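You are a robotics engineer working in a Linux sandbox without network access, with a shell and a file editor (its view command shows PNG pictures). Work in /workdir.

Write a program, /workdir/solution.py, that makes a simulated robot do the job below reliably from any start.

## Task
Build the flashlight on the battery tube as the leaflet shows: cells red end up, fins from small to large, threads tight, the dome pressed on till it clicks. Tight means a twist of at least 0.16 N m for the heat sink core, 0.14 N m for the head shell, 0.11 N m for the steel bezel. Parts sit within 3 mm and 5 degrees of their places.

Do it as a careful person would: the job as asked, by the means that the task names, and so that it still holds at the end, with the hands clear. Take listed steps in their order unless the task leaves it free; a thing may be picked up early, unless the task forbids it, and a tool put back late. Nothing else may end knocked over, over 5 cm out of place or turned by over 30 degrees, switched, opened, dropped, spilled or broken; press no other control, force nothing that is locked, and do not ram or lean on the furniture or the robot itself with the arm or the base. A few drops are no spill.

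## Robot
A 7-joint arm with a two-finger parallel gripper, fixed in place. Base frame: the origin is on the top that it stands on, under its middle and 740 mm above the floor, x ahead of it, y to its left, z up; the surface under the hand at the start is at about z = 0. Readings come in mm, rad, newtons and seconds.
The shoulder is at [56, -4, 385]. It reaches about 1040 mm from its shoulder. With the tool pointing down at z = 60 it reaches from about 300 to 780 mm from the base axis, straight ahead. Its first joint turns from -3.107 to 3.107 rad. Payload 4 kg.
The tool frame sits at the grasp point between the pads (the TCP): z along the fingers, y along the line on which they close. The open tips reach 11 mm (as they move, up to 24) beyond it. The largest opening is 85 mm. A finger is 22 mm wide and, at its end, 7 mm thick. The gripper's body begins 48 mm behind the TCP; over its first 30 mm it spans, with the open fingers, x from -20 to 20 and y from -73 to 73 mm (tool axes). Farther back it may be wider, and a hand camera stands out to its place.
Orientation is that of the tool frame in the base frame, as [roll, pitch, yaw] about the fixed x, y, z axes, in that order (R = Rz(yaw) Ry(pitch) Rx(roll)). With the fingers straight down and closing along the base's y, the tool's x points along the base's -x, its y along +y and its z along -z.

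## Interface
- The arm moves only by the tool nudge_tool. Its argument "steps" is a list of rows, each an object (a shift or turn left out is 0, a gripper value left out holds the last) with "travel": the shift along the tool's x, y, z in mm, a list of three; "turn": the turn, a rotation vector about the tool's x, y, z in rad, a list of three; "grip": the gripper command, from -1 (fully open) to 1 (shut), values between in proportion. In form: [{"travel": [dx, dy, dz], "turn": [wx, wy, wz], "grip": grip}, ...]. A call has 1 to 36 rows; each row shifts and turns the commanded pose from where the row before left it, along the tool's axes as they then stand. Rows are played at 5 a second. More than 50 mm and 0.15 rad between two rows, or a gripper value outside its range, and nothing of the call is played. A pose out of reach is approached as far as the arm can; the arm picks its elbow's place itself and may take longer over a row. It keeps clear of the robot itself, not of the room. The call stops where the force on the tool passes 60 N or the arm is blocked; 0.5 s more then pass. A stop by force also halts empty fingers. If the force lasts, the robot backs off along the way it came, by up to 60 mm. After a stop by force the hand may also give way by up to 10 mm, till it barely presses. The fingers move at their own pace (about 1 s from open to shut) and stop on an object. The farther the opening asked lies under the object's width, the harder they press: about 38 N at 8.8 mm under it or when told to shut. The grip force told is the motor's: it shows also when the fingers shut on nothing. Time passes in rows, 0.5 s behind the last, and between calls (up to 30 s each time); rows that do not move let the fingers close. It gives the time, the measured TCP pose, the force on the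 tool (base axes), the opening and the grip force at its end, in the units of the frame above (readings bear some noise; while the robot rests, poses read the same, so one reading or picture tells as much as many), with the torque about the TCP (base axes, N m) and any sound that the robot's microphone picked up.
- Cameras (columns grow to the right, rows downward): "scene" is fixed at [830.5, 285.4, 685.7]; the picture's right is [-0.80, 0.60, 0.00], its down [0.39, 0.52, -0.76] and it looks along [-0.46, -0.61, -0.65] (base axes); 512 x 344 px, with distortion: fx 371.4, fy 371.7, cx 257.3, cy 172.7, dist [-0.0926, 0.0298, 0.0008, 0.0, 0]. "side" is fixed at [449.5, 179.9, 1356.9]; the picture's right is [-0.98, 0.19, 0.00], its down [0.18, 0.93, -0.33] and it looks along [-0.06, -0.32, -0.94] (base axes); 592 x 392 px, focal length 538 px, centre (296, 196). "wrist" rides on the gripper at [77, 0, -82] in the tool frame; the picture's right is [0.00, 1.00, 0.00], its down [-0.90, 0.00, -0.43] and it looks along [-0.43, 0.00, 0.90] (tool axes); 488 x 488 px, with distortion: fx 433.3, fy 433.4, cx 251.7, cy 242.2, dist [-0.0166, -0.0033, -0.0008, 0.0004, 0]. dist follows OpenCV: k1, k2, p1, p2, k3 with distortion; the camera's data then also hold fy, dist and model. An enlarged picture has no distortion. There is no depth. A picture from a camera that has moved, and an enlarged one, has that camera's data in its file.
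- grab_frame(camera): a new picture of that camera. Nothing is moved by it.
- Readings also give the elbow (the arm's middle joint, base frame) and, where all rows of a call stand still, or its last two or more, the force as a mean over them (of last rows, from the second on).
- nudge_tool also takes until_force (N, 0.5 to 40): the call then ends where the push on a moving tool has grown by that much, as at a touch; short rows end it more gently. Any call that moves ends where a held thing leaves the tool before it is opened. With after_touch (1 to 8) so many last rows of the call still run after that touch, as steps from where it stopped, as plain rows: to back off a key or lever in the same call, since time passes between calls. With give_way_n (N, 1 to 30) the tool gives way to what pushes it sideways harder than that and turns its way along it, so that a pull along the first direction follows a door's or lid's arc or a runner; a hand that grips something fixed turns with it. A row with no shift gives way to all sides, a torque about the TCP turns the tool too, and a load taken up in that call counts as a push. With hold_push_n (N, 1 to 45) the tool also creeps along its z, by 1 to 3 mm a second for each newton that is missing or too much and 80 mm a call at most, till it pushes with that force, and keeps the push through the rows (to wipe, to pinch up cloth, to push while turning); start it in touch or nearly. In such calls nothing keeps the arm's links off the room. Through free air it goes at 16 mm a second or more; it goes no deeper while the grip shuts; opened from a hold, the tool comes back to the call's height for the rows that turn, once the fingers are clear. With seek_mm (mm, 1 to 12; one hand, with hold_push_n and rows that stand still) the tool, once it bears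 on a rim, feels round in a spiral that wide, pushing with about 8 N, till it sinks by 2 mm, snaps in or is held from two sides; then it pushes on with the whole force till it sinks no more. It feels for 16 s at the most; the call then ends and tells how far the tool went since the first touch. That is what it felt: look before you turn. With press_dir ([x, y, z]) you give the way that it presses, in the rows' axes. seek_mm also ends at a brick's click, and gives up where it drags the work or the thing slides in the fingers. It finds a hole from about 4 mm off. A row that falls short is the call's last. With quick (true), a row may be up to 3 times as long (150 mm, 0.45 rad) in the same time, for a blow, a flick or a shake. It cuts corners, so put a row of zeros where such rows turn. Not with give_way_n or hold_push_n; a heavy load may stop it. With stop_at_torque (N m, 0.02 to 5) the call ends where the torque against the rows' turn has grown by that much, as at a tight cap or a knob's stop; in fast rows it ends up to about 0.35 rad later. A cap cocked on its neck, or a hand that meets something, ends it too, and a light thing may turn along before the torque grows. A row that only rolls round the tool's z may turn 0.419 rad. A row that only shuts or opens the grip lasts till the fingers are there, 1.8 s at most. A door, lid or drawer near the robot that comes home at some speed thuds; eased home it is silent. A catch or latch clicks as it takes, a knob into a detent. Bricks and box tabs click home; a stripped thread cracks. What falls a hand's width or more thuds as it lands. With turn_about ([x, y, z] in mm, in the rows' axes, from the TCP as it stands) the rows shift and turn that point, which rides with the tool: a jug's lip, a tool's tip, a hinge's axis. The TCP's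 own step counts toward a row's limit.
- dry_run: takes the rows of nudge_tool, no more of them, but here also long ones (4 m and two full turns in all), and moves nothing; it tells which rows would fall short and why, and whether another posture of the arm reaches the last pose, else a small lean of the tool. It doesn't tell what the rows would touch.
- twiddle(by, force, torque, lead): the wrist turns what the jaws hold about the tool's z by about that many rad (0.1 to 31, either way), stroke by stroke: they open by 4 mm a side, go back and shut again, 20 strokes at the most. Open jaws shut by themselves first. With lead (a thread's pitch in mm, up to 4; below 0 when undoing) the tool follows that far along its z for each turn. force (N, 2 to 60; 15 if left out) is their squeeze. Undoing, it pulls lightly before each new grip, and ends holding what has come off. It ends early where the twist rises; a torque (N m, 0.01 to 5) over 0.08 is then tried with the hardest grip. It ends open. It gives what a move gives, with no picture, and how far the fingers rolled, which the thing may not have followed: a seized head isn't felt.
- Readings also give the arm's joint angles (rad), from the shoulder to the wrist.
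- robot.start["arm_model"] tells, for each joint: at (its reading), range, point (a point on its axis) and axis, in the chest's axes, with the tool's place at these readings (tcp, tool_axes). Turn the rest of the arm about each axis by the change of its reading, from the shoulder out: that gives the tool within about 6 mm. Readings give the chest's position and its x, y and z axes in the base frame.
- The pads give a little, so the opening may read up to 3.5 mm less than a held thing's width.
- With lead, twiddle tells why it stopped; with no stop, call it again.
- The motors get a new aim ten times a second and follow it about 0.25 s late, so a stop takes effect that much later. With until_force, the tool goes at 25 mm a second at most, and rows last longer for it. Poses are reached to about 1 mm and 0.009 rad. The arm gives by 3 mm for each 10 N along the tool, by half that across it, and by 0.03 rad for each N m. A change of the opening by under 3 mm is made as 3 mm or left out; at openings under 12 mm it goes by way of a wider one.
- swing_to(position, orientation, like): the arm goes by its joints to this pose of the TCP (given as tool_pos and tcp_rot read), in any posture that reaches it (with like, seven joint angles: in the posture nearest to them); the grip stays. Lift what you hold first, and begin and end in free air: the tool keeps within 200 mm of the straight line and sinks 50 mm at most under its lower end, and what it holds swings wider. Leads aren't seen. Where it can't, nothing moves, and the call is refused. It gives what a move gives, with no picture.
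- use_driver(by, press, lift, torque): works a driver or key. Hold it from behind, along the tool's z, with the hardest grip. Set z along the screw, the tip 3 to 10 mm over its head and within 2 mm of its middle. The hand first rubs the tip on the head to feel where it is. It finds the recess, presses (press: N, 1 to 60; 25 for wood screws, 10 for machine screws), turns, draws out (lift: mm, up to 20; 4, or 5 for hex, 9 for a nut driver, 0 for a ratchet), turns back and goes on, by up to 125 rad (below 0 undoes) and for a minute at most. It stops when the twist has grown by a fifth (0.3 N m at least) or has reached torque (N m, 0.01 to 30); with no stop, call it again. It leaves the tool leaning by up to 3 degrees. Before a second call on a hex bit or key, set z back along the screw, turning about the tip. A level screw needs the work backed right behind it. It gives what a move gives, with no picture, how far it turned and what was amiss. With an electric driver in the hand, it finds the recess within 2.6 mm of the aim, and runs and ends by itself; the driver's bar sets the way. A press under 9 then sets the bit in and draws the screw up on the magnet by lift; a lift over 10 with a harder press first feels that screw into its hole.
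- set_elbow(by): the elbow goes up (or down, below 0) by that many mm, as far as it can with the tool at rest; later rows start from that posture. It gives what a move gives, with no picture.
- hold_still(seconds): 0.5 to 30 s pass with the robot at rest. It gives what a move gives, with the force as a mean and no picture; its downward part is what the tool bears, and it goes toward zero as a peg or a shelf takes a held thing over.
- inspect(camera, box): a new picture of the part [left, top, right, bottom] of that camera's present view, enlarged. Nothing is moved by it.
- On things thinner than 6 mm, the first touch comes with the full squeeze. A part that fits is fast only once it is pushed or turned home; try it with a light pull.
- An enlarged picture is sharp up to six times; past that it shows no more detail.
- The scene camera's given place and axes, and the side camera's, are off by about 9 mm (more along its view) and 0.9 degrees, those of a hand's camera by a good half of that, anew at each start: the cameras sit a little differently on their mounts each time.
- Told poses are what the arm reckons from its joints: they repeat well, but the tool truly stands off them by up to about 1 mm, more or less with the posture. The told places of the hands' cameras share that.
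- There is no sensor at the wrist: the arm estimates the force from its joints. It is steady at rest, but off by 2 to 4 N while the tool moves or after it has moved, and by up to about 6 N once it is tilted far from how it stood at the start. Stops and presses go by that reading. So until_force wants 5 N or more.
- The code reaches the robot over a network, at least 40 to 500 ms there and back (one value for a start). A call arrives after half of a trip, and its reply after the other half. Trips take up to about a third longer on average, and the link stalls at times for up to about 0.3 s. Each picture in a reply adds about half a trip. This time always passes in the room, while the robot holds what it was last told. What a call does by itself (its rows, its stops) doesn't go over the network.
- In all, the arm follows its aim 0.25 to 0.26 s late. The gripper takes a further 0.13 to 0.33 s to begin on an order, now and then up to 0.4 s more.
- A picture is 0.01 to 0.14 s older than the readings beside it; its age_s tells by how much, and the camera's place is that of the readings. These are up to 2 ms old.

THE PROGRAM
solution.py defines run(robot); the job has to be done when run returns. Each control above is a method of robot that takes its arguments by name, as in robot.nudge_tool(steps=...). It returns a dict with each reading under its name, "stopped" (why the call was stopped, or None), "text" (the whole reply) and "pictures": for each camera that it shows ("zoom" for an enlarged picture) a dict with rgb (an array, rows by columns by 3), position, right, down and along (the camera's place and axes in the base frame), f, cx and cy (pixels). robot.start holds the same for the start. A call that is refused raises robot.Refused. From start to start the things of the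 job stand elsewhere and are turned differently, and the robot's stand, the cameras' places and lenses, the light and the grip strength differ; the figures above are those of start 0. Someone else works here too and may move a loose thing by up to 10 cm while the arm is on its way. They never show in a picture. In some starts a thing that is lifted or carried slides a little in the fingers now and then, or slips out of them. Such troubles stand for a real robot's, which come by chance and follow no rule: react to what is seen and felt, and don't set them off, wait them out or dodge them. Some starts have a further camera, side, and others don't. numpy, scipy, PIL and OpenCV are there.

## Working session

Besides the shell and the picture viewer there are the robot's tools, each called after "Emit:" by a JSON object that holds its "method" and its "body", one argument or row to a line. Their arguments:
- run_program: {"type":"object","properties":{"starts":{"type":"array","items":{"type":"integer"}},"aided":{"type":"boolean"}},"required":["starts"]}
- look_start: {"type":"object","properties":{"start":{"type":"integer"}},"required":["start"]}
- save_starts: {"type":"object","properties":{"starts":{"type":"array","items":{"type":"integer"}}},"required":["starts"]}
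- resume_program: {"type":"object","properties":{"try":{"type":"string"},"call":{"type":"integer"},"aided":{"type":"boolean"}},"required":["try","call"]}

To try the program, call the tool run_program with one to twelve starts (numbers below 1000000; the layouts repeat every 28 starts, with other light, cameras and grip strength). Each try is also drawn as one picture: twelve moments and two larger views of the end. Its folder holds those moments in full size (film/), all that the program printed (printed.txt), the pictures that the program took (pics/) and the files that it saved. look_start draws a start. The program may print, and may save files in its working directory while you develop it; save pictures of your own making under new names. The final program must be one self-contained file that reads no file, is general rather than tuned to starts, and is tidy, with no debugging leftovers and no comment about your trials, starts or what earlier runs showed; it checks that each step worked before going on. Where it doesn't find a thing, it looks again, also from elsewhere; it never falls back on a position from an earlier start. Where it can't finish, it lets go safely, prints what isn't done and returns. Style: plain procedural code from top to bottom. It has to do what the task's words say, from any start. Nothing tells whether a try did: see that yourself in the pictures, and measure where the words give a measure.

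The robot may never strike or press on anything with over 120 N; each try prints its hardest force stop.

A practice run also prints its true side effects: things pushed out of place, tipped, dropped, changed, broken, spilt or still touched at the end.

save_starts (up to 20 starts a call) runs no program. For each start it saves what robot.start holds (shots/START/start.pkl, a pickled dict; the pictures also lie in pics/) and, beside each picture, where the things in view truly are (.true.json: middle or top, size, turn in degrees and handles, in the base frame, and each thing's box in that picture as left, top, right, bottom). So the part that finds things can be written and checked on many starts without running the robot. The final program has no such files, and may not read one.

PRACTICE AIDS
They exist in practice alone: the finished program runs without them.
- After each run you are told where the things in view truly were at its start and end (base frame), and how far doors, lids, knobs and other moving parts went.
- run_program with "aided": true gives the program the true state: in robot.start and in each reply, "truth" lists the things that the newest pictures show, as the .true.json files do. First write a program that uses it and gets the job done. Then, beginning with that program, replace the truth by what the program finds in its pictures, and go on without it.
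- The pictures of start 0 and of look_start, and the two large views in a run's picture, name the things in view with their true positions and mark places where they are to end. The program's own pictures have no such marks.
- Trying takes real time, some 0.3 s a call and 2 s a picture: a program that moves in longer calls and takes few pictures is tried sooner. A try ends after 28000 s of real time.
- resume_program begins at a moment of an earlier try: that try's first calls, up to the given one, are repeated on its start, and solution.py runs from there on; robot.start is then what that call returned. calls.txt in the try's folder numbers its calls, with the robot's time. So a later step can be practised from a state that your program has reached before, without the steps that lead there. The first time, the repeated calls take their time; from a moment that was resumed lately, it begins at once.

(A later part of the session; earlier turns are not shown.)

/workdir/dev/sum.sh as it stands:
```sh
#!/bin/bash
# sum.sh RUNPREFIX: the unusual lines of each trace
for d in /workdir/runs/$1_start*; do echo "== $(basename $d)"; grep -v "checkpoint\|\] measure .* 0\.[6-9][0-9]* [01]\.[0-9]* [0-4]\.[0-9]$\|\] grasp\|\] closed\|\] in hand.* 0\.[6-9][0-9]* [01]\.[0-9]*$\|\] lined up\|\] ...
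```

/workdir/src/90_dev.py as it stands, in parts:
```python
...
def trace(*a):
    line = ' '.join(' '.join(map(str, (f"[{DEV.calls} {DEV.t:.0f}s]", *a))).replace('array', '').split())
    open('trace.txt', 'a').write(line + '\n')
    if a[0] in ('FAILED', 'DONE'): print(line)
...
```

Emit:
{"method": "run_program", "body": {
  "starts": [3,6,7,9,11,12,13,15,16,19]
}}

```text
start 3: the program ran to its end; ended at 1229 s after 625 calls; force stops 0; side effects: none; picture: runs/036_start3/film.png
truly, at the start (base frame, mm): yellow cell middle [460.0, -253.0, 38.0], turned -169.0 degrees; yellow cell middle [474.0, -358.0, 33.0], turned 145.0 degrees; yellow cell middle [-44.0, -275.0, 33.0], turned -176.0 degrees; driver board middle [533.0, -28.0, 11.0], turned 112.0 degrees; dimmer ring middle [550.0, -129.0, 11.0], turned -97.0 degrees; spacer ring middle [734.0, -52.0, 17.0], turned -172.0 degrees; small copper fin middle [662.0, -145.0, 18.0], turned -172.0 degrees; spacer ring middle [746.0, -133.0, 17.0], turned -172.0 degrees; medium copper fin middle [674.0, -226.0, 18.0], turned -172.0 degrees; spacer ring middle [757.0, -215.0, 17.0], turned -172.0 degrees; large copper fin middle [651.0, -64.0, 18.0], turned -172.0 degrees; led pill middle [451.0, -50.0, 7.0], turned 3.0 degrees; reflector middle [366.0, 1.0, 16.0], turned -42.0 degrees; glow gasket middle [185.0, -233.0, 15.0], turned 180.0 degrees; domed lens middle [185.0, -151.0, 19.0], turned 180.0 degrees; heat sink core middle [568.0, -222.0, 29.0], turned -103.0 degrees
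truly, at the end (base frame, mm): yellow cell middle [406.0, -183.0, 49.0], turned -178.0 degrees; yellow cell middle [388.0, -172.0, 49.0], turned 149.0 degrees; yellow cell middle [405.0, -163.0, 49.0], turned -79.0 degrees; driver board middle [400.0, -172.0, 88.0], turned 62.0 degrees; dimmer ring middle [400.0, -173.0, 95.0], turned -115.0 degrees; spacer ring middle [400.0, -173.0, 102.0], turned 166.0 degrees; small copper fin middle [401.0, -173.0, 109.0], turned 169.0 degrees; spacer ring middle [400.0, -173.0, 128.0], turned 169.0 degrees; medium copper fin middle [401.0, -173.0, 122.0], turned 176.0 degrees; spacer ring middle [401.0, -173.0, 115.0], turned 171.0 degrees; large copper fin middle [400.0, -172.0, 135.0], turned 165.0 degrees; led pill middle [401.0, -173.0, 150.0], turned -20.0 degrees; reflector middle [400.0, -173.0, 170.0], turned -74.0 degrees; glow gasket middle [400.0, -173.0, 187.0], turned -116.0 degrees; domed lens middle [400.0, -172.0, 193.0], turned -147.0 degrees; heat sink core middle [400.0, -173.0, 112.0], turned 111.0 degrees
[625 1229s] DONE

start 6: the program ran to its end; ended at 1165 s after 580 calls; force stops 0; side effects: none; picture: runs/036_start6/film.png
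truly, at the start (base frame, mm): yellow cell middle [397.0, -437.0, 38.0], turned 171.0 degrees; yellow cell middle [349.0, -429.0, 38.0], turned -149.0 degrees; yellow cell middle [297.0, -369.0, 33.0], turned -111.0 degrees; driver board middle [373.0, -129.0, 7.0], turned 153.0 degrees; dimmer ring middle [474.0, -259.0, 11.0], turned -174.0 degrees; spacer ring middle [661.0, -248.0, 17.0], turned -179.0 degrees; small copper fin middle [577.0, -331.0, 18.0], turned -179.0 degrees; spacer ring middle [661.0, -330.0, 17.0], turned -179.0 degrees; medium copper fin middle [578.0, -413.0, 18.0], turned -179.0 degrees; spacer ring middle [662.0, -412.0, 17.0], turned -179.0 degrees; large copper fin middle [577.0, -249.0, 18.0], turned -179.0 degrees; led pill middle [152.0, -404.0, 13.0], turned -64.0 degrees; centring ring middle [219.0, -333.0, 17.0], turned -180.0 degrees; reflector middle [215.0, -134.0, 16.0], turned 145.0 degrees; glow gasket middle [135.0, -333.0, 15.0], turned -180.0 degrees; domed lens middle [135.0, -251.0, 19.0], turned -180.0 degrees
truly, at the end (base frame, mm): yellow cell middle [356.0, -262.0, 49.0], turned 170.0 degrees; yellow cell middle [339.0, -273.0, 49.0], turned -147.0 degrees; yellow cell middle [356.0, -283.0, 49.0], turned -99.0 degrees; driver board middle [351.0, -273.0, 88.0], turned 129.0 degrees; dimmer ring middle [350.0, -273.0, 95.0], turned 169.0 degrees; spacer ring middle [350.0, -273.0, 115.0], turned 156.0 degrees; small copper fin middle [350.0, -273.0, 109.0], turned 166.0 degrees; spacer ring middle [350.0, -273.0, 102.0], turned 161.0 degrees; medium copper fin middle [350.0, -274.0, 122.0], turned -173.0 degrees; spacer ring middle [350.0, -273.0, 128.0], turned 114.0 degrees; large copper fin middle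 [350.0, -273.0, 135.0], turned 160.0 degrees; led pill middle [350.0, -273.0, 150.0], turned -57.0 degrees; centring ring middle [351.0, -273.0, 157.0], turned -153.0 degrees; reflector middle [350.0, -273.0, 170.0], turned 146.0 degrees; glow gasket middle [350.0, -273.0, 187.0], turned -99.0 degrees; domed lens middle [351.0, -273.0, 193.0], turned -148.0 degrees
[580 1165s] DONE

start 7: the program ran to its end; ended at 1305 s after 710 calls; force stops 0; side effects: none; picture: runs/036_start7/film.png
truly, at the start (base frame, mm): yellow cell middle [396.0, -355.0, 38.0], turned -174.0 degrees; yellow cell middle [348.0, -360.0, 38.0], turned -134.0 degrees; yellow cell middle [301.0, -365.0, 38.0], turned -94.0 degrees; driver board middle [641.0, -95.0, 7.0], turned -83.0 degrees; dimmer ring middle [563.0, -111.0, 5.0], turned 47.0 degrees; spacer ring middle [649.0, -201.0, 17.0], turned -180.0 degrees; small copper fin middle [565.0, -283.0, 18.0], turned -180.0 degrees; spacer ring middle [649.0, -283.0, 17.0], turned -180.0 degrees; medium copper fin middle [565.0, -365.0, 18.0], turned -180.0 degrees; spacer ring middle [649.0, -365.0, 17.0], turned -180.0 degrees; large copper fin middle [565.0, -201.0, 18.0], turned -180.0 degrees; led pill middle [300.0, -120.0, 7.0], turned -163.0 degrees; centring ring middle [219.0, -283.0, 17.0], turned -180.0 degrees; reflector middle [241.0, -214.0, 22.0], turned 153.0 degrees; glow gasket middle [135.0, -283.0, 15.0], turned -180.0 degrees; domed lens middle [135.0, -201.0, 19.0], turned -180.0 degrees
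truly, at the end (base frame, mm): yellow cell middle [356.0, -213.0, 49.0], turned -159.0 degrees; yellow cell middle [357.0, -233.0, 49.0], turned -138.0 degrees; yellow cell middle [339.0, -224.0, 49.0], turned -82.0 degrees; driver board middle [351.0, -223.0, 88.0], turned -107.0 degrees; dimmer ring middle [351.0, -223.0, 95.0], turned 29.0 degrees; spacer ring middle [350.0, -223.0, 103.0], turned 165.0 degrees; small copper fin middle [350.0, -223.0, 109.0], turned 176.0 degrees; spacer ring middle [350.0, -223.0, 115.0], turned 173.0 degrees; medium copper fin middle [350.0, -223.0, 122.0], turned -177.0 degrees; spacer ring middle [351.0, -223.0, 128.0], turned 105.0 degrees; large copper fin middle [351.0, -223.0, 135.0], turned 169.0 degrees; led pill middle [351.0, -223.0, 150.0], turned 174.0 degrees; centring ring middle [350.0, -223.0, 157.0], turned -157.0 degrees; reflector middle [241.0, -214.0, 22.0], turned 153.0 degrees; glow gasket middle [135.0, -283.0, 15.0], turned -180.0 degrees; domed lens middle [135.0, -201.0, 19.0], turned -180.0 degrees
[710 1305s] FAILED un build(job) ~~~~~^^^^^ File "solution.py", line 1530, in build fit_part(job, name, seat) ~~~~~~~~^^^^^^^^^^^^^^^^^ File "solution.py", line 1479, in fit_part fetch(job, name, missing_near) ~~~~~^^^^^^^^^^^^^^^^^^^^^^^^^ File "solution.py", line 1375, in fetch raise RuntimeError(f"the {name} could not be picked up") RuntimeError: the shell could not be picked up

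start 9: the program ran to its end; ended at 1325 s after 662 calls; force stops 0; side effects: none; picture: runs/036_start9/film.png
truly, at the start (base frame, mm): yellow cell middle [450.0, -286.0, 38.0], turned -176.0 degrees; yellow cell middle [402.0, -290.0, 38.0], turned -136.0 degrees; yellow cell middle [354.0, -293.0, 38.0], turned -96.0 degrees; driver board middle [801.0, -231.0, 7.0], turned 65.0 degrees; dimmer ring middle [478.0, -211.0, 9.0], turned 37.0 degrees; spacer ring middle [703.0, -163.0, 17.0], turned -180.0 degrees; small copper fin middle [619.0, -245.0, 18.0], turned -180.0 degrees; spacer ring middle [703.0, -245.0, 17.0], turned -180.0 degrees; medium copper fin middle [619.0, -327.0, 18.0], turned -180.0 degrees; spacer ring middle [703.0, -327.0, 17.0], turned -180.0 degrees; large copper fin middle [619.0, -163.0, 18.0], turned -180.0 degrees; led pill middle [-19.0, -158.0, 7.0], turned 148.0 degrees; centring ring middle [269.0, -233.0, 17.0], turned -180.0 degrees; reflector middle [352.0, -363.0, 16.0], turned -1.0 degrees; glow gasket middle [185.0, -233.0, 15.0], turned -180.0 degrees; domed lens middle [185.0, -151.0, 19.0], turned -180.0 degrees
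truly, at the end (base frame, mm): yellow cell middle [406.0, -163.0, 49.0], turned -176.0 degrees; yellow cell middle [407.0, -183.0, 49.0], turned -131.0 degrees; yellow cell middle [389.0, -174.0, 49.0], turned -86.0 degrees; driver board middle [401.0, -174.0, 88.0], turned 49.0 degrees; dimmer ring middle [400.0, -173.0, 95.0], turned 38.0 degrees; spacer ring middle [400.0, -172.0, 102.0], turned 166.0 degrees; small copper fin middle [400.0, -173.0, 109.0], turned 171.0 degrees; spacer ring middle [400.0, -173.0, 128.0], turned 167.0 degrees; medium copper fin middle [400.0, -173.0, 122.0], turned 178.0 degrees; spacer ring middle [400.0, -173.0, 115.0], turned 175.0 degrees; large copper fin middle [400.0, -173.0, 135.0], turned 165.0 degrees; led pill middle [400.0, -173.0, 150.0], turned -136.0 degrees; centring ring middle [400.0, -173.0, 157.0], turned -173.0 degrees; reflector middle [400.0, -173.0, 170.0], turned 13.0 degrees; glow gasket middle [400.0, -173.0, 187.0], turned 61.0 degrees; domed lens middle [400.0, -172.0, 193.0], turned -136.0 degrees
[662 1325s] DONE

start 11: the program ran to its end; ended at 1501 s after 783 calls; force stops 0; side effects: none; picture: runs/036_start11/film.png
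truly, at the start (base frame, mm): yellow cell middle [433.0, -234.0, 33.0], turned 70.0 degrees; yellow cell middle [397.0, -277.0, 33.0], turned -83.0 degrees; yellow cell middle [340.0, -259.0, 33.0], turned 166.0 degrees; driver board middle [782.0, -146.0, 7.0], turned -148.0 degrees; dimmer ring middle [531.0, -245.0, 11.0], turned 136.0 degrees; spacer ring middle [699.0, -151.0, 17.0], turned -180.0 degrees; small copper fin middle [615.0, -233.0, 18.0], turned -180.0 degrees; spacer ring middle [699.0, -233.0, 17.0], turned -180.0 degrees; medium copper fin middle [615.0, -315.0, 18.0], turned -180.0 degrees; spacer ring middle [699.0, -315.0, 17.0], turned -180.0 degrees; large copper fin middle [615.0, -151.0, 18.0], turned -180.0 degrees; led pill middle [-1.0, -308.0, 7.0], turned 40.0 degrees; centring ring middle [269.0, -233.0, 17.0], turned -180.0 degrees; reflector middle [64.0, -409.0, 16.0], turned -60.0 degrees; glow gasket middle [185.0, -233.0, 15.0], turned -180.0 degrees; domed lens middle [185.0, -151.0, 19.0], turned -180.0 degrees
truly, at the end (base frame, mm): yellow cell middle [389.0, -173.0, 49.0], turned 74.0 degrees; yellow cell middle [406.0, -183.0, 49.0], turned -26.0 degrees; yellow cell middle [406.0, -163.0, 49.0], turned -175.0 degrees; driver board middle [400.0, -174.0, 88.0], turned -166.0 degrees; dimmer ring middle [401.0, -173.0, 95.0], turned 134.0 degrees; spacer ring middle [400.0, -173.0, 115.0], turned 164.0 degrees; small copper fin middle [400.0, -173.0, 109.0], turned 169.0 degrees; spacer ring middle [400.0, -173.0, 128.0], turned 171.0 degrees; medium copper fin middle [400.0, -173.0, 122.0], turned 179.0 degrees; spacer ring middle [400.0, -173.0, 102.0], turned 176.0 degrees; large copper fin middle [400.0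, -173.0, 135.0], turned 165.0 degrees; led pill middle [400.0, -173.0, 150.0], turned 14.0 degrees; centring ring middle [400.0, -173.0, 157.0], turned -170.0 degrees; reflector middle [400.0, -173.0, 170.0], turned 7.0 degrees; glow gasket middle [400.0, -173.0, 187.0], turned 140.0 degrees; domed lens middle [401.0, -172.0, 193.0], turned -135.0 degrees
[783 1501s] DONE

start 12: the program ran to its end; ended at 660 s after 379 calls; force stops 4, the hardest at 76 N; side effects: th core is still touched; th spacer1 is still touched; th fin1 is still touched; picture: runs/036_start12/film.png
truly, at the start (base frame, mm): yellow cell middle [249.0, 489.0, 33.0], turned -29.0 degrees; yellow cell middle [526.0, 467.0, 33.0], turned -114.0 degrees; yellow cell middle [588.0, 348.0, 33.0], turned -5.0 degrees; driver board middle [155.0, 346.0, 7.0], turned -165.0 degrees; dimmer ring middle [137.0, 435.0, 5.0], turned -155.0 degrees; spacer ring middle [251.0, 251.0, 17.0], turned 0.0 degrees; small copper fin middle [335.0, 333.0, 18.0], turned 0.0 degrees; spacer ring middle [251.0, 333.0, 17.0], turned 0.0 degrees; medium copper fin middle [335.0, 415.0, 18.0], turned 0.0 degrees; spacer ring middle [251.0, 415.0, 17.0], turned 0.0 degrees; large copper fin middle [335.0, 251.0, 18.0], turned 0.0 degrees; led pill middle [421.0, 168.0, 7.0], turned -14.0 degrees; centring ring middle [681.0, 333.0, 17.0], turned 0.0 degrees; reflector middle [612.0, 67.0, 16.0], turned 179.0 degrees; glow gasket middle [765.0, 333.0, 15.0], turned 0.0 degrees; domed lens middle [765.0, 251.0, 19.0], turned 0.0 degrees
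truly, at the end (base frame, mm): yellow cell middle [490.0, 92.0, 41.0], turned -58.0 degrees; yellow cell middle [472.0, 102.0, 41.0], turned -118.0 degrees; yellow cell middle [473.0, 81.0, 41.0], turned -43.0 degrees; driver board middle [478.0, 92.0, 80.0], turned 148.0 degrees; dimmer ring middle [478.0, 91.0, 87.0], turned 166.0 degrees; spacer ring middle [478.0, 92.0, 95.0], turned -34.0 degrees; small copper fin middle [478.0, 92.0, 101.0], turned -11.0 degrees; spacer ring middle [480.0, 112.0, 143.0], turned 15.0 degrees; medium copper fin middle [478.0, 92.0, 114.0], turned -17.0 degrees; spacer ring middle [478.0, 92.0, 107.0], turned -25.0 degrees; large copper fin middle [335.0, 251.0, 18.0], turned 0.0 degrees; led pill middle [421.0, 167.0, 7.0], turned -14.0 degrees; centring ring middle [681.0, 333.0, 17.0], turned 0.0 degrees; reflector middle [612.0, 67.0, 16.0], turned 179.0 degrees; glow gasket middle [765.0, 333.0, 15.0], turned 0.0 degrees; domed lens middle [765.0, 251.0, 19.0], turned 0.0 degrees
[379 660s] FAILED Traceback (most recent call last): File "solution.py", line 1613, in run build(job) ~~~~~^^^^^ File "solution.py", line 1530, in build fit_part(job, name, seat) ~~~~~~~~^^^^^^^^^^^^^^^^^ File "solution.py", line 1497, in fit_part raise RuntimeError(f"the {name} could not be fitted") RuntimeError: the spacer could not be fitted

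start 13: the program ran to its end; ended at 1583 s after 870 calls; force stops 0; side effects: none; picture: runs/036_start13/film.png
truly, at the start (base frame, mm): yellow cell middle [448.0, -298.0, 38.0], turned -180.0 degrees; yellow cell middle [466.0, -335.0, 33.0], turned 178.0 degrees; yellow cell middle [352.0, -298.0, 38.0], turned -100.0 degrees; driver board middle [536.0, -52.0, 7.0], turned -167.0 degrees; dimmer ring middle [531.0, -219.0, 11.0], turned -147.0 degrees; spacer ring middle [716.0, -158.0, 17.0], turned -178.0 degrees; small copper fin middle [635.0, -243.0, 18.0], turned -178.0 degrees; spacer ring middle [719.0, -240.0, 17.0], turned -178.0 degrees; medium copper fin middle [638.0, -325.0, 18.0], turned -178.0 degrees; spacer ring middle [721.0, -322.0, 17.0], turned -178.0 degrees; large copper fin middle [632.0, -161.0, 18.0], turned -178.0 degrees; led pill middle [339.0, -181.0, 12.0], turned -78.0 degrees; centring ring middle [269.0, -233.0, 17.0], turned -180.0 degrees; reflector middle [-18.0, -192.0, 16.0], turned -178.0 degrees; glow gasket middle [185.0, -233.0, 15.0], turned -180.0 degrees; domed lens middle [185.0, -151.0, 19.0], turned -180.0 degrees
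truly, at the end (base frame, mm): yellow cell middle [389.0, -173.0, 49.0], turned -5.0 degrees; yellow cell middle [406.0, -184.0, 49.0], turned -177.0 degrees; yellow cell middle [406.0, -163.0, 49.0], turned -68.0 degrees; driver board middle [401.0, -173.0, 88.0], turned 168.0 degrees; dimmer ring middle [401.0, -173.0, 95.0], turned -156.0 degrees; spacer ring middle [400.0, -173.0, 102.0], turned 163.0 degrees; small copper fin middle [400.0, -173.0, 109.0], turned 165.0 degrees; spacer ring middle [400.0, -173.0, 128.0], turned -174.0 degrees; medium copper fin middle [400.0, -173.0, 122.0], turned -168.0 degrees; spacer ring middle [400.0, -173.0, 115.0], turned 174.0 degrees; large copper fin middle [400.0, -173.0, 135.0], turned 179.0 degrees; led pill middle [400.0, -173.0, 150.0], turned 164.0 degrees; centring ring middle [400.0, -172.0, 157.0], turned -157.0 degrees; reflector middle [400.0, -173.0, 170.0], turned -103.0 degrees; glow gasket middle [400.0, -173.0, 187.0], turned -63.0 degrees; domed lens middle [400.0, -172.0, 193.0], turned -148.0 degrees
[870 1583s] DONE

start 15: the program ran to its end; ended at 1333 s after 620 calls; force stops 0; side effects: none; picture: runs/036_start15/film.png
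truly, at the start (base frame, mm): yellow cell middle [395.0, -430.0, 38.0], turned 167.0 degrees; yellow cell middle [409.0, -363.0, 33.0], turned -28.0 degrees; yellow cell middle [302.0, -409.0, 38.0], turned -113.0 degrees; driver board middle [460.0, -136.0, 7.0], turned 127.0 degrees; dimmer ring middle [680.0, -515.0, 5.0], turned -131.0 degrees; spacer ring middle [649.0, -251.0, 17.0], turned -180.0 degrees; small copper fin middle [565.0, -333.0, 18.0], turned -180.0 degrees; spacer ring middle [649.0, -333.0, 17.0], turned -180.0 degrees; medium copper fin middle [565.0, -415.0, 18.0], turned -180.0 degrees; spacer ring middle [649.0, -415.0, 17.0], turned -180.0 degrees; large copper fin middle [565.0, -251.0, 18.0], turned -180.0 degrees; led pill middle [379.0, -159.0, 7.0], turned 3.0 degrees; centring ring middle [192.0, -253.0, 17.0], turned -169.0 degrees; reflector middle [175.0, -341.0, 22.0], turned 5.0 degrees; glow gasket middle [109.0, -269.0, 15.0], turned -169.0 degrees; domed lens middle [94.0, -188.0, 19.0], turned -169.0 degrees
truly, at the end (base frame, mm): yellow cell middle [356.0, -283.0, 49.0], turned 168.0 degrees; yellow cell middle [338.0, -273.0, 49.0], turned -36.0 degrees; yellow cell middle [356.0, -262.0, 49.0], turned -99.0 degrees; driver board middle [350.0, -272.0, 88.0], turned 102.0 degrees; dimmer ring middle [350.0, -273.0, 95.0], turned -143.0 degrees; spacer ring middle [350.0, -273.0, 128.0], turned 117.0 degrees; small copper fin middle [350.0, -273.0, 109.0], turned 155.0 degrees; spacer ring middle [351.0, -273.0, 102.0], turned 161.0 degrees; medium copper fin middle [350.0, -273.0, 122.0], turned 169.0 degrees; spacer ring middle [350.0, -273.0, 115.0], turned 166.0 degrees; large copper fin middle [350.0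, -273.0, 135.0], turned 157.0 degrees; led pill middle [351.0, -273.0, 150.0], turned -23.0 degrees; centring ring middle [350.0, -273.0, 157.0], turned -152.0 degrees; reflector middle [350.0, -273.0, 170.0], turned 34.0 degrees; glow gasket middle [351.0, -273.0, 187.0], turned -65.0 degrees; domed lens middle [351.0, -273.0, 193.0], turned -132.0 degrees
[620 1333s] DONE

start 16: the program ran to its end; ended at 407 s after 292 calls; force stops 0; side effects: none; picture: runs/036_start16/film.png
truly, at the start (base frame, mm): yellow cell middle [436.0, -173.0, 33.0], turned -8.0 degrees; yellow cell middle [426.0, -360.0, 33.0], turned 101.0 degrees; yellow cell middle [344.0, -430.0, 38.0], turned -103.0 degrees; driver board middle [808.0, -156.0, 7.0], turned -119.0 degrees; dimmer ring middle [505.0, -227.0, 11.0], turned -102.0 degrees; spacer ring middle [699.0, -251.0, 17.0], turned -180.0 degrees; small copper fin middle [615.0, -333.0, 18.0], turned -180.0 degrees; spacer ring middle [699.0, -333.0, 17.0], turned -180.0 degrees; medium copper fin middle [615.0, -415.0, 18.0], turned -180.0 degrees; spacer ring middle [699.0, -415.0, 17.0], turned -180.0 degrees; large copper fin middle [615.0, -251.0, 18.0], turned -180.0 degrees; led pill middle [-33.0, -341.0, 11.0], turned -149.0 degrees; centring ring middle [209.0, -302.0, 17.0], turned 163.0 degrees; reflector middle [225.0, -216.0, 22.0], turned -161.0 degrees; glow gasket middle [129.0, -277.0, 15.0], turned 163.0 degrees; domed lens middle [153.0, -199.0, 19.0], turned 163.0 degrees
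truly, at the end (base frame, mm): yellow cell middle [465.0, -239.0, 9.0], turned 14.0 degrees; yellow cell middle [405.0, -263.0, 49.0], turned 120.0 degrees; yellow cell middle [405.0, -283.0, 49.0], turned -88.0 degrees; driver board middle [808.0, -156.0, 7.0], turned -119.0 degrees; dimmer ring middle [507.0, -225.0, 11.0], turned -103.0 degrees; spacer ring middle [699.0, -251.0, 17.0], turned -180.0 degrees; small copper fin middle [615.0, -333.0, 18.0], turned -180.0 degrees; spacer ring middle [699.0, -333.0, 17.0], turned -180.0 degrees; medium copper fin middle [615.0, -415.0, 18.0], turned -180.0 degrees; spacer ring middle [699.0, -415.0, 17.0], turned -180.0 degrees; large copper fin middle [615.0, -251.0, 18.0], turned -180.0 degrees; led pill middle [-33.0, -341.0, 11.0], turned -149.0 degrees; centring ring middle [209.0, -302.0, 17.0], turned 163.0 degrees; reflector middle [225.0, -216.0, 22.0], turned -161.0 degrees; glow gasket middle [129.0, -277.0, 15.0], turned 163.0 degrees; domed lens middle [153.0, -199.0, 19.0], turned 163.0 degrees
[292 407s] FAILED run build(job) ~~~~~^^^^^ File "solution.py", line 1530, in build fit_part(job, name, seat) ~~~~~~~~^^^^^^^^^^^^^^^^^ File "solution.py", line 1479, in fit_part fetch(job, name, missing_near) ~~~~~^^^^^^^^^^^^^^^^^^^^^^^^^ File "solution.py", line 1375, in fetch raise RuntimeError(f"the {name} could not be picked up") RuntimeError: the cell could not be picked up

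start 19: the program ran to its end; ended at 1204 s after 635 calls; force stops 0; side effects: none; picture: runs/036_start19/film.png
truly, at the start (base frame, mm): yellow cell middle [384.0, 396.0, 38.0], turned -84.0 degrees; yellow cell middle [462.0, 334.0, 33.0], turned -172.0 degrees; yellow cell middle [469.0, 289.0, 33.0], turned 171.0 degrees; driver board middle [230.0, 431.0, 11.0], turned 65.0 degrees; dimmer ring middle [342.0, 757.0, 5.0], turned -150.0 degrees; spacer ring middle [251.0, 649.0, 17.0], turned -90.0 degrees; small copper fin middle [333.0, 565.0, 18.0], turned -90.0 degrees; spacer ring middle [333.0, 649.0, 17.0], turned -90.0 degrees; medium copper fin middle [415.0, 565.0, 18.0], turned -90.0 degrees; spacer ring middle [415.0, 649.0, 17.0], turned -90.0 degrees; large copper fin middle [251.0, 565.0, 18.0], turned -90.0 degrees; led pill middle [323.0, 283.0, 7.0], turned 96.0 degrees; centring ring middle [333.0, 219.0, 17.0], turned -90.0 degrees; reflector middle [223.0, -54.0, 16.0], turned -152.0 degrees; glow gasket middle [333.0, 135.0, 15.0], turned -90.0 degrees; domed lens middle [251.0, 135.0, 19.0], turned -90.0 degrees
truly, at the end (base frame, mm): yellow cell middle [283.0, 356.0, 49.0], turned -66.0 degrees; yellow cell middle [263.0, 356.0, 49.0], turned -70.0 degrees; yellow cell middle [274.0, 339.0, 49.0], turned 168.0 degrees; dimmer ring middle [273.0, 350.0, 95.0], turned -143.0 degrees; spacer ring middle [273.0, 350.0, 128.0], turned -102.0 degrees; small copper fin middle [273.0, 350.0, 109.0], turned -91.0 degrees; spacer ring middle [274.0, 350.0, 115.0], turned -95.0 degrees; medium copper fin middle [273.0, 350.0, 122.0], turned -86.0 degrees; spacer ring middle [273.0, 350.0, 102.0], turned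 -91.0 degrees; large copper fin middle [273.0, 350.0, 135.0], turned -98.0 degrees; led pill middle [274.0, 350.0, 150.0], turned 129.0 degrees; reflector middle [273.0, 350.0, 170.0], turned -67.0 degrees; glow gasket middle [273.0, 350.0, 187.0], turned -10.0 degrees; domed lens middle [273.0, 350.0, 193.0], turned -77.0 degrees; heat sink core middle [273.0, 350.0, 112.0], turned 165.0 degrees; head shell middle [273.0, 350.0, 159.0], turned 162.0 degrees
[635 1204s] DONE
```

```bash
cd /workdir; cat > dev/tr.sh <<'E'
#!/bin/bash
# tr.sh RUN FROM TO [width]: trace lines between call numbers
awk -v a=$2 -v b=$3 '{n=substr($1,2)+0} n>=a && n<=b' /workdir/runs/$1/trace.txt | sed 's/stopped in row \([0-9]*\): the force on the tool changed.*got/TOUCH \1/; s/; the commanded pose is now the measured one//; s/ (the readings are from after the stop)//; s/(\[/[/g; s/\])/]/g' | grep -v "nudge_tool None \[\]" | cut -c1-${4:-150}
E
chmod +x dev/tr.sh; dev/sum.sh 036 400 | sed 's/stopped in row \([0-9]*\): the force on the tool changed.*got/TOUCH \1/; s/; the commanded pose is now the measured one//; s/ (the readings are from after the stop)//' | awk '/^== /{p=!($2=="036_start7"||$2=="036_start12"||$2=="036_start16")} p' | grep -v "stock \[\]\|DONE\|in hand.* 0\.5[4-9] " | cut -c1-125
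```

```text
== 036_start11
[124 188s] seat cell [-0.21 -0.59 -0.11] [0.01 0.01 1. ] 0.58 0.3
[133 201s] search cell [ 397.2 -276.8 131.6]
[145 216s] measure cell 0.48 0.72 1.5
[145 216s] measure cell 0.49 0.62 3.4
[145 216s] search cell [ 400.59 -257.21 9.33]
[161 238s] measure cell 0.5 0.76 1.6
[166 245s] ! nudge_tool stopped in row 5: the held thing left the tool [] [1.4, 0.9, 0.4]
[167 247s] search cell [ 399.4 -262.2 50.5]
[179 264s] measure cell 0.51 0.75 1.7
[195 295s] stood cell (([ 238.62, -291.99, 5.37]), ([0., 0., 1.])) [ 238.98 -292.21 6. ]
[258 400s] stood core (([ 539.63, -172.26, 6.28]), ([-0. , 0.01, 1. ])) [ 539.11 -172.53 6. ]
[364 663s] sought [ 0.46 -1.11 27. ] 26.998650702361573
[369 668s] in hand spacer [1.04 0.1 0.28] [ 0.06 -0. -1. ] 0.36 0.56
[377 677s] stood spacer (([ 539.48, -233.07, 12.44]), ([-0., 0., 1.])) [ 539.05 -232.53 6. ]
[397 712s] ! nudge_tool stopped in row 2: it sank and bears again, or is held from two sides [] [-0.9, 0.5, 1.7] time: 711.9 
[397 712s] sought [ 0.68 0.23 23.18] 23.17862120265025
[403 717s] in hand spacer [-0.16 -0.04 0.83] [ 0.08 0.01 -1. ] 0.49 0.58
[406 729s] ! nudge_tool stopped in row 2: it sank and bears again, or is held from two sides [] [-2.4, 0.8, 2.2] time: 729.2 
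[406 729s] sought [ 0.52 -0.37 4.43] 4.429653607445175
[414 742s] stood spacer (([ 238.73, -292.28, 12.02]), ([0., 0., 1.])) [ 238.98 -292.21 6. ]
[439 776s] seat spacer [ 1.96 -1.08 0.86] [-0.01 -0.01 1. ] 0.46 0.23
[508 879s] missed None [0.44 0.47 0.55]
[512 884s] measure pill 0.05 0.0 1.9
[512 884s] measure pill 0.06 0.0 5.6
[512 884s] search pill [ -1.14 -308.37 7.25]
[541 940s] sought [-1.56 -0.47 -0.23] -0.23148413228622644
[585 1000s] stood shell (([329.68, -52.85, 0.05]), ([-0., -0., 1.])) [329.24 -52.3 0. ]
[645 1180s] whisked [20.1 8.61 12.68] 50.9 None
[685 1244s] stood lens (([ 238.56, -291.84, 8.67]), ([ 0., -0., 1.])) [ 238.98 -292.21 6. ]
[703 1287s] sought [ 2.6 -0.11 2.54] 0.437226132586062
[724 1318s] stood bezel (([ 239.72, -293.04, 6.55]), ([ 0., -0., 1.])) [ 238.98 -292.21 6. ]
== 036_start13
[86 129s] stock [('cell', 0.22), ('cell', 0.18)] 20
[97 148s] ! nudge_tool stopped in row 4: the held thing left the tool ['heard: thud'] [0.7, 1.1, 0.8]
[97 148s] fell short 41 [ 405.6 -182.6 218.9] [ 405.66 -182.3 218.7 ] [-0.49 0.45 0. 1.97 -0. 0.72 -0.04] [-0.49 0.45 0. 1.97
[98 149s] search cell [ 405.6 -182.6 218.9]
[111 168s] ! nudge_tool stopped in row 7: the held thing left the tool [] [1.1, 2.1, 0.2]
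[112 170s] search cell [ 352.3 -297.8 137.1]
[173 265s] stood cell (([ 567.68, -291.43, 6.2 ]), ([0., 0., 1.])) [ 567.59 -291.23 6. ]
[236 358s] stood core (([477.5 , -80.36, 1.06]), ([-0., -0., 1.])) [477.63 -81.21 0. ]
[319 582s] ! nudge_tool stopped in row 5: the held thing left the tool ['heard: thud'] [1.1, -0.4, -0.1]
[319 582s] fell short 37 [ 504.7 -210.2 182. ] [ 400.35 -172.63 220.4 ] [-0.43 0.68 0.03 1.67 -0.02 0.79 0.01] [-0.47 0.43 0.
[320 583s] search small fin [ 504.7 -210.2 182. ]
[366 651s] ! nudge_tool stopped in row 7: the held thing left the tool [] [-0.7, 0.0, -0.7]
[367 652s] search small fin [ 556.8 -226.3 73.9]
[487 839s] stood pill (([477.58, -80.35, 0.64]), ([ 0., -0., 1.])) [477.63 -81.21 0. ]
[596 1086s] ! nudge_tool stopped in row 3: the held thing left the tool [] [1.3, 1.3, 0.0]
[596 1086s] whisked [-13.99 -6.24 13.48] 48.2 stopped in row 3: the held thing left the tool
[602 1095s] measure gasket 0.76 1.0 15.5
[602 1095s] measure gasket 0.79 1.0 15.4
[602 1095s] search gasket [ 170.15 -238.86 17.82]
[628 1137s] ! nudge_tool stopped in row 3: the held thing left the tool [] [-0.1, 1.0, -0.8]
[628 1137s] whisked [-7.19 9.59 13.68] 50.8 stopped in row 3: the held thing left the tool
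[640 1155s] missed None [-0.64 -0.19 0.73]
[645 1161s] measure gasket 0.84 0.99 5.0
[652 1172s] ! nudge_tool stopped in row 1: the held thing left the tool ['heard: thud'] [-1.0, 0.8, -0.4]
[652 1172s] fell short 30 [ 204.6 -236.2 188.4] [ 406.85 -194.15 262.41] [-1.21 0.46 0.26 2.29 -0.69 0.75 0.14] [-0.81 0.49 0
[653 1174s] search gasket [ 204.6 -236.2 188.4]
[673 1204s] ! nudge_tool stopped in row 8: the held thing left the tool [] [0.4, 1.1, -1.8]
[674 1207s] search gasket [ 136.6 -177.5 60.8]
[688 1225s] missed None [0.34 0.16 0.12]
[692 1229s] measure gasket 0.88 1.0 6.1
[697 1237s] missed None [-0.43 -0.17 -0.7 ]
[701 1241s] measure gasket 0.89 0.99 6.4
[715 1267s] stood gasket (([477.24, -81.65, -2.51]), ([0., 0., 1.])) [477.63 -81.21 0. ]
[733 1298s] ! nudge_tool None ['heard: thud'] [-0.6, -0.3, 0.4]
[733 1298s] search gasket [ 411.3 -152.5 236.1]
[765 1339s] measure lens 0.51 0.88 5.7
[776 1356s] stood lens (([ 237.89, -290.68, 10.82]), ([-0., 0., 1.])) [ 237.59 -291.17 6. ]
[811 1405s] stood bezel (([478.01, -81.47, 0.59]), ([-0., 0., 1.])) [477.63 -81.21 0. ]
== 036_start15
[78 138s] stock [('cell', 0.24)] 20
[138 237s] seat cell [ 1.49 3.12 -0.95] [-0.03 -0.05 1. ] 0.59 0.52
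[170 286s] measure core 0.62 0.72 5.0
[183 309s] in hand core [-0.22 0.4 0.04] [-0.71 -0. -0.7 ] 0.5 0.37
[183 309s] in hand core [-0.05 0.45 -0.07] [-0.71 -0.01 -0.7 ] 0.5 0.38
[183 309s] in hand core [-0.09 0.44 -0.06] [-0.71 -0.01 -0.7 ] 0.49 0.38
[185 314s] stood core (([458.05, -92.29, 0.85]), ([-0., 0., 1.])) [457.92 -91.76 0. ]
[231 488s] stood dimmer (([458.66, -92.06, 0.35]), ([-0., 0., 1.])) [457.92 -91.76 0. ]
[266 567s] sought [-0.82 -1.01 39.93] 39.93054084208154
[271 572s] in hand spacer [0.6 0.14 0.5 ] [ 0.04 -0.01 -1. ] 0.33 0.43
[278 585s] stood spacer (([ 489.01, -271.62, 15.07]), ([ 0., -0., 1.])) [ 488.32 -271.69 6. ]
[449 867s] stood shell (([ 458.21, -122.31, -0.09]), ([-0., 0., 1.])) [ 457.99 -121.76 0. ]
[503 1048s] whisked [-21.95 -2.75 13.25] 50.8 None
[509 1057s] measure gasket 0.85 0.99 5.7
[542 1110s] stood lens (([ 158.31, -332.22, 10.24]), ([0., 0., 1.])) [ 158.46 -332.43 6. ]
== 036_start19
[193 272s] stood core (([121.54, 457.15, 0.41]), ([-0., 0., 1.])) [121.45 457.44 0. ]
[239 432s] stood dimmer (([121.65, 457.12, 0.15]), ([-0., -0., 1.])) [121.45 457.44 0. ]
[277 485s] seat spacer [-0.25 0.31 -1.43] [0.03 0. 1. ] 0.23 0.19
[282 494s] seat spacer [-1.18 -0.24 -2.18] [ 0. -0.02 1. ] 0.33 0.09
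[282 494s] seat spacer [-8.61 0.18 2.1 ] [-0.21 0.05 0.98] 0.35 0.32
[282 494s] not seated spacer True
[485 888s] stood reflector (([121.48, 458.24, -0.41]), ([ 0., -0., 1.])) [121.45 457.44 0. ]
[514 928s] whisked [ 8.12 -20.65 12.45] 50.7 None
[583 1031s] stood bezel (([122.02, 457.62, 0.45]), ([-0., 0., 1.])) [121.45 457.44 0. ]
== 036_start3
[85 131s] stock [('cell', 0.24)] 20
[191 300s] stood core (([ 598.32, -202.21, 5.8 ]), ([-0., 0., 1.])) [ 598.05 -201.71 6. ]
[200 312s] measure core 0.81 0.81 10.8
[200 312s] measure core 0.81 0.81 10.9
[200 312s] search core [ 598.32 -202.21 41.5 ]
[475 906s] whisked [-20.89 -8.83 12.28] 50.4 None
[481 914s] measure gasket 0.61 0.48 17.2
[481 914s] measure gasket 0.87 0.99 23.6
[481 914s] search gasket [ 163.3 -241.55 17.82]
[504 950s] ! nudge_tool stopped in row 3: the held thing left the tool [] [1.2, 1.6, 1.5]
[504 950s] whisked [-6.67 -9.66 13.28] 51.3 stopped in row 3: the held thing left the tool
[545 1014s] stood lens (([478.81, -82.14, 3.15]), ([-0., 0., 1.])) [478.19 -81.57 0. ]
== 036_start6
[122 187s] seat cell [ 1.08 2.55 -0.76] [-0.02 -0.04 1. ] 0.59 0.29
[163 244s] measure core 0.74 0.57 6.1
[176 268s] stood core (([ 458.48, -121.34, 0.01]), ([0.01, 0. , 1. ])) [ 458.2 -121.88 0. ]
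[240 476s] sought [-0.62 0.36 40.13] 40.13442041104608
[245 481s] in hand spacer [ 0.42 -0.03 -0.75] [ 0.22 0. -0.98] 0.5 0.56
[254 498s] stood spacer (([ 68.82, -362.56, 11.51]), ([ 0., -0., 1.])) [ 68.41 -362.22 6. ]
[479 923s] whisked [-21.89 -2.8 12.95] 50.4 None
== 036_start9
[83 134s] stock [('cell', 0.19)] 20
[179 288s] stood core (([478.24, -81.76, -0.11]), ([0., 0., 1.])) [477.64 -81.2 0. ]
[371 692s] stood pill (([478.35, -81.38, -0.02]), ([ 0., -0., 1.])) [477.64 -81.2 0. ]
[476 949s] whisked [-19.8 -8.21 12.38] 50.8 None
[492 974s] ! nudge_tool stopped in row 7: the held thing left the tool ['heard: thud'] [1.4, 0.3, -0.3]
[492 974s] fell short 26 [ 380.1 -159.6 312.8] [ 384.6 -156.26 324.55] [-0.65 0.24 -0.18 1.92 0.01 0.99 1.18] [-0.45 0.22 0. 
[493 976s] search gasket [ 380.1 -159.6 312.8]
[537 1040s] in hand gasket [1.13 0.16 0.4 ] [-0.37 -0.01 -0.93] 0.25 0.6
[539 1044s] stood gasket (([477.8 , -81.35, 0.05]), ([0., 0., 1.])) [477.64 -81.2 0. ]
[577 1100s] stood lens (([ 238.21, -292.33, 10.05]), ([-0., -0., 1.])) [ 238.43 -292.09 6. ]
[608 1141s] measure bezel 0.81 0.96 6.1
```

```bash
cd /workdir; dev/sum.sh 036 400 | sed 's/stopped in row \([0-9]*\): the force on the tool changed.*got/TOUCH \1/; s/; the commanded pose is now the measured one//; s/ (the readings are from after the stop)//' | awk '/^== /{p=($2=="036_start7"||$2=="036_start12"||$2=="036_start16"); n=0} p && n++<26' | cut -c1-135
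```

```text
== 036_start12
[77 119s] stock [] 20
[173 265s] in hand core [ 2.05 -0.04 0.37] [ 0.98 0. -0.21] 0.32 0.6
[173 265s] in hand core [ 2.49 -0.08 -0.85] [ 0.99 0. -0.11] 0.55 0.68
[173 265s] in hand core [ 2.49 -0.14 -0.84] [ 0.99 0. -0.11] 0.55 0.68
[175 268s] stood core (([412.15, 302.3 , 11.03]), ([0. , 0.01, 1. ])) [411.87 302.57 6. ]
[321 588s] seat spacer [-1. -0.15 5.96] [ 0.03 -0.02 1. ] 0.59 0.59
[321 588s] not seated spacer True
[330 602s] missed None [0.16 0.25 0.37]
[338 612s] missed None [-0.18 0.03 0.18]
[342 617s] measure spacer 0.67 0.74 5.5
[347 625s] ! nudge_tool stopped in row 3: the held thing left the tool [] [-1.2, 1.5, -8.9]
[352 629s] in hand spacer [-2.18 0.06 -0.24] [ 0. 0. -1.] 0.31 0.61
[352 629s] in hand spacer [-6.45 -0.4 5.62] [ 0.48 -0. -0.88] 0.4 0.73
[352 629s] in hand spacer [-8.01 -0.74 8.32] [ 0.56 0.04 -0.83] 0.46 0.69
[355 634s] ! nudge_tool stopped in row 3: the force on the tool passed its limit at 75 N [] [-0.4, 0.1, -0.6]
[355 634s] tight way 33 [ 3.53 0.16 92.57]
[356 635s] ! nudge_tool stopped in row 3: the held thing left the tool [] [0.4, 2.1, -6.6]
[356 635s] fell short 38 [531.2 185.5 186.9] [549.82 273.51 252.33] [ 0.38 0.7 0.02 1.6 -0.02 0.83 0.04] [0.51 0.72 0. 1.3 0. 1.12 0.01
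[360 638s] in hand spacer [-0.57 0.95 0.04] [ 0.01 -0. -1. ] 0.25 0.29
[360 638s] in hand spacer [-2.38 0.79 -5.02] [-0.14 -0.01 -0.99] 0.4 0.45
[360 638s] in hand spacer [-15.21 2.46 10.7 ] [-0. 0. -1.] 0.53 0.39
[363 642s] ! nudge_tool stopped in row 3: the force on the tool passed its limit at 73 N [] [-2.3, 0.6, 3.3]
[363 642s] tight way 33 [ 0.23 0.06 92.67]
[364 644s] ! nudge_tool stopped in row 4: the held thing left the tool [] [1.7, 0.8, -6.5]
[364 644s] fell short 38 [533.8 193.6 192.6] [549.82 273.51 252.33] [ 0.39 0.7 0.01 1.58 -0. 0.86 0.03] [0.51 0.72 0. 1.3 0. 1.12 0.01]
== 036_start16
[86 132s] stock [('cell', 0.17)] 20
[136 206s] ! nudge_tool stopped in row 4: the held thing left the tool [] [-0.2, 0.6, 1.4]
[136 206s] fell short 35 [ 407. -248.9 216.2] [ 388.99 -273.03 248.5 ] [-0.65 0.52 -0.04 1.85 0.02 0.77 -0.07] [-0.69 0.46 0. 1.81 -0. 
[137 208s] search cell [ 407. -248.9 216.2]
[147 221s] missed TOUCH 9 [ 1.15 -0.21 14.93]
[153 228s] missed TOUCH 10 [ 3.29 0.46 10.44]
[160 236s] missed TOUCH 8 [ 1.02 0.79 17.8 ]
[166 244s] missed TOUCH 10 [2.26 0.19 9.83]
[173 252s] missed TOUCH 8 [ 1.45 0.58 15.27]
[180 260s] missed TOUCH 10 [ 3.62 0.3 11.36]
[190 273s] missed TOUCH 8 [ 3.1 -0.11 20.67]
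[200 286s] missed None [0.07 0.16 3.73]
[212 305s] missed TOUCH 10 [ 0.55 -0.2 10.28]
[224 324s] missed TOUCH 7 [ 3.35 1.74 20.97]
[233 336s] missed TOUCH 3 [-7.82 -5.61 50.76]
[241 345s] missed TOUCH 8 [ 5.03 1. 17. ]
[249 356s] missed TOUCH 3 [-5.11 -4.05 54.09]
[257 366s] missed TOUCH 10 [ 1.49 -0.13 6.86]
[266 377s] missed TOUCH 2 [-10.68 -3.96 48.93]
[275 387s] missed TOUCH 2 [-9.03 -2.76 51.94]
[284 398s] missed TOUCH 7 [ 3.51 -0.41 21.47]
[291 406s] missed TOUCH 9 [ 5.1 0.93 17.16]
[292 407s] FAILED run build(job) ~~~~~^^^^^ File "solution.py", line 1530, in build fit_part(job, name, seat) ~~~~~~~~^^^^^^^^^^^^^^^^^
== 036_start7
[78 133s] stock [('cell', 0.25), ('cell', 0.25), ('cell', 0.22)] 20
[108 182s] ! nudge_tool stopped in row 7: the held thing left the tool [] [-1.2, 0.2, 2.1]
[109 185s] search cell [ 349.5 -360.8 137.5]
[136 224s] seat cell [ 1.6 1.93 -1.19] [-0.03 -0.04 1. ] 0.59 0.29
[162 266s] missed None [0.26 0.36 0.78]
[165 270s] measure board 0.02 0.0 4.0
[165 270s] measure board 0.03 0.0 6.0
[165 270s] search board [641.34 -95.76 7. ]
[206 346s] stood core (([ 458.38, -101.95, 0.13]), ([ 0., -0., 1.])) [ 458.48 -102.03 0. ]
[266 554s] ! nudge_tool stopped in row 7: the held thing left the tool [] [-0.2, 1.9, 1.2]
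[267 556s] search spacer [ 648.7 -364.6 84.7]
[290 592s] ! nudge_tool stopped in row 2: it sank and bears again, or is held from two sides [] [-1.1, 1.8, 1.9] time: 592.4 tool_pos: 
[290 592s] sought [-0.33 -0.02 1.58] 1.579597486266124
[435 819s] search shell [ 60.74 -483.92 19.1 ]
[446 833s] search shell [ 60.3 -484.05 19.1 ]
[455 858s] fell short -512 [ 194.6 -454.4 357.4] [ 204.98 -441.41 308.45] [-1.39 0.82 -0.08 0.9 -0.07 1.91 -0.26] [-1.34 0.97 0. 0.83 -
[456 860s] ! nudge_tool stopped in row 1: the arm was blocked (forearm on something outside) [] [1.9, 2.3, -0.1]
[457 862s] fell short -610 [ 196.8 -437.2 349.8] [ 205.04 -448.99 307.5 ] [-1.39 0.83 -0.08 0.93 -0.09 1.93 -0.26] [-1.35 1. 0. 0.78 -0
[458 863s] fell short -515 [ 196.6 -435.8 349.8] [ 204.98 -441.41 308.45] [-1.38 0.83 -0.08 0.94 -0.09 1.93 -0.26] [-1.34 0.97 0. 0.83 
[459 865s] ! nudge_tool stopped in row 1: the arm was blocked (forearm on something outside) [] [-0.1, 2.8, 1.3]
[462 878s] tight way -391 [ 0.18 -1.08 54.68]
[467 894s] tight way -361 [-0.58 1.29 -0.18]
[468 894s] measure shell 0.1 0.01 2.0
[468 894s] measure shell 0.13 0.02 8.3
[468 894s] search shell [ 204.91 -431.77 31.74]
```

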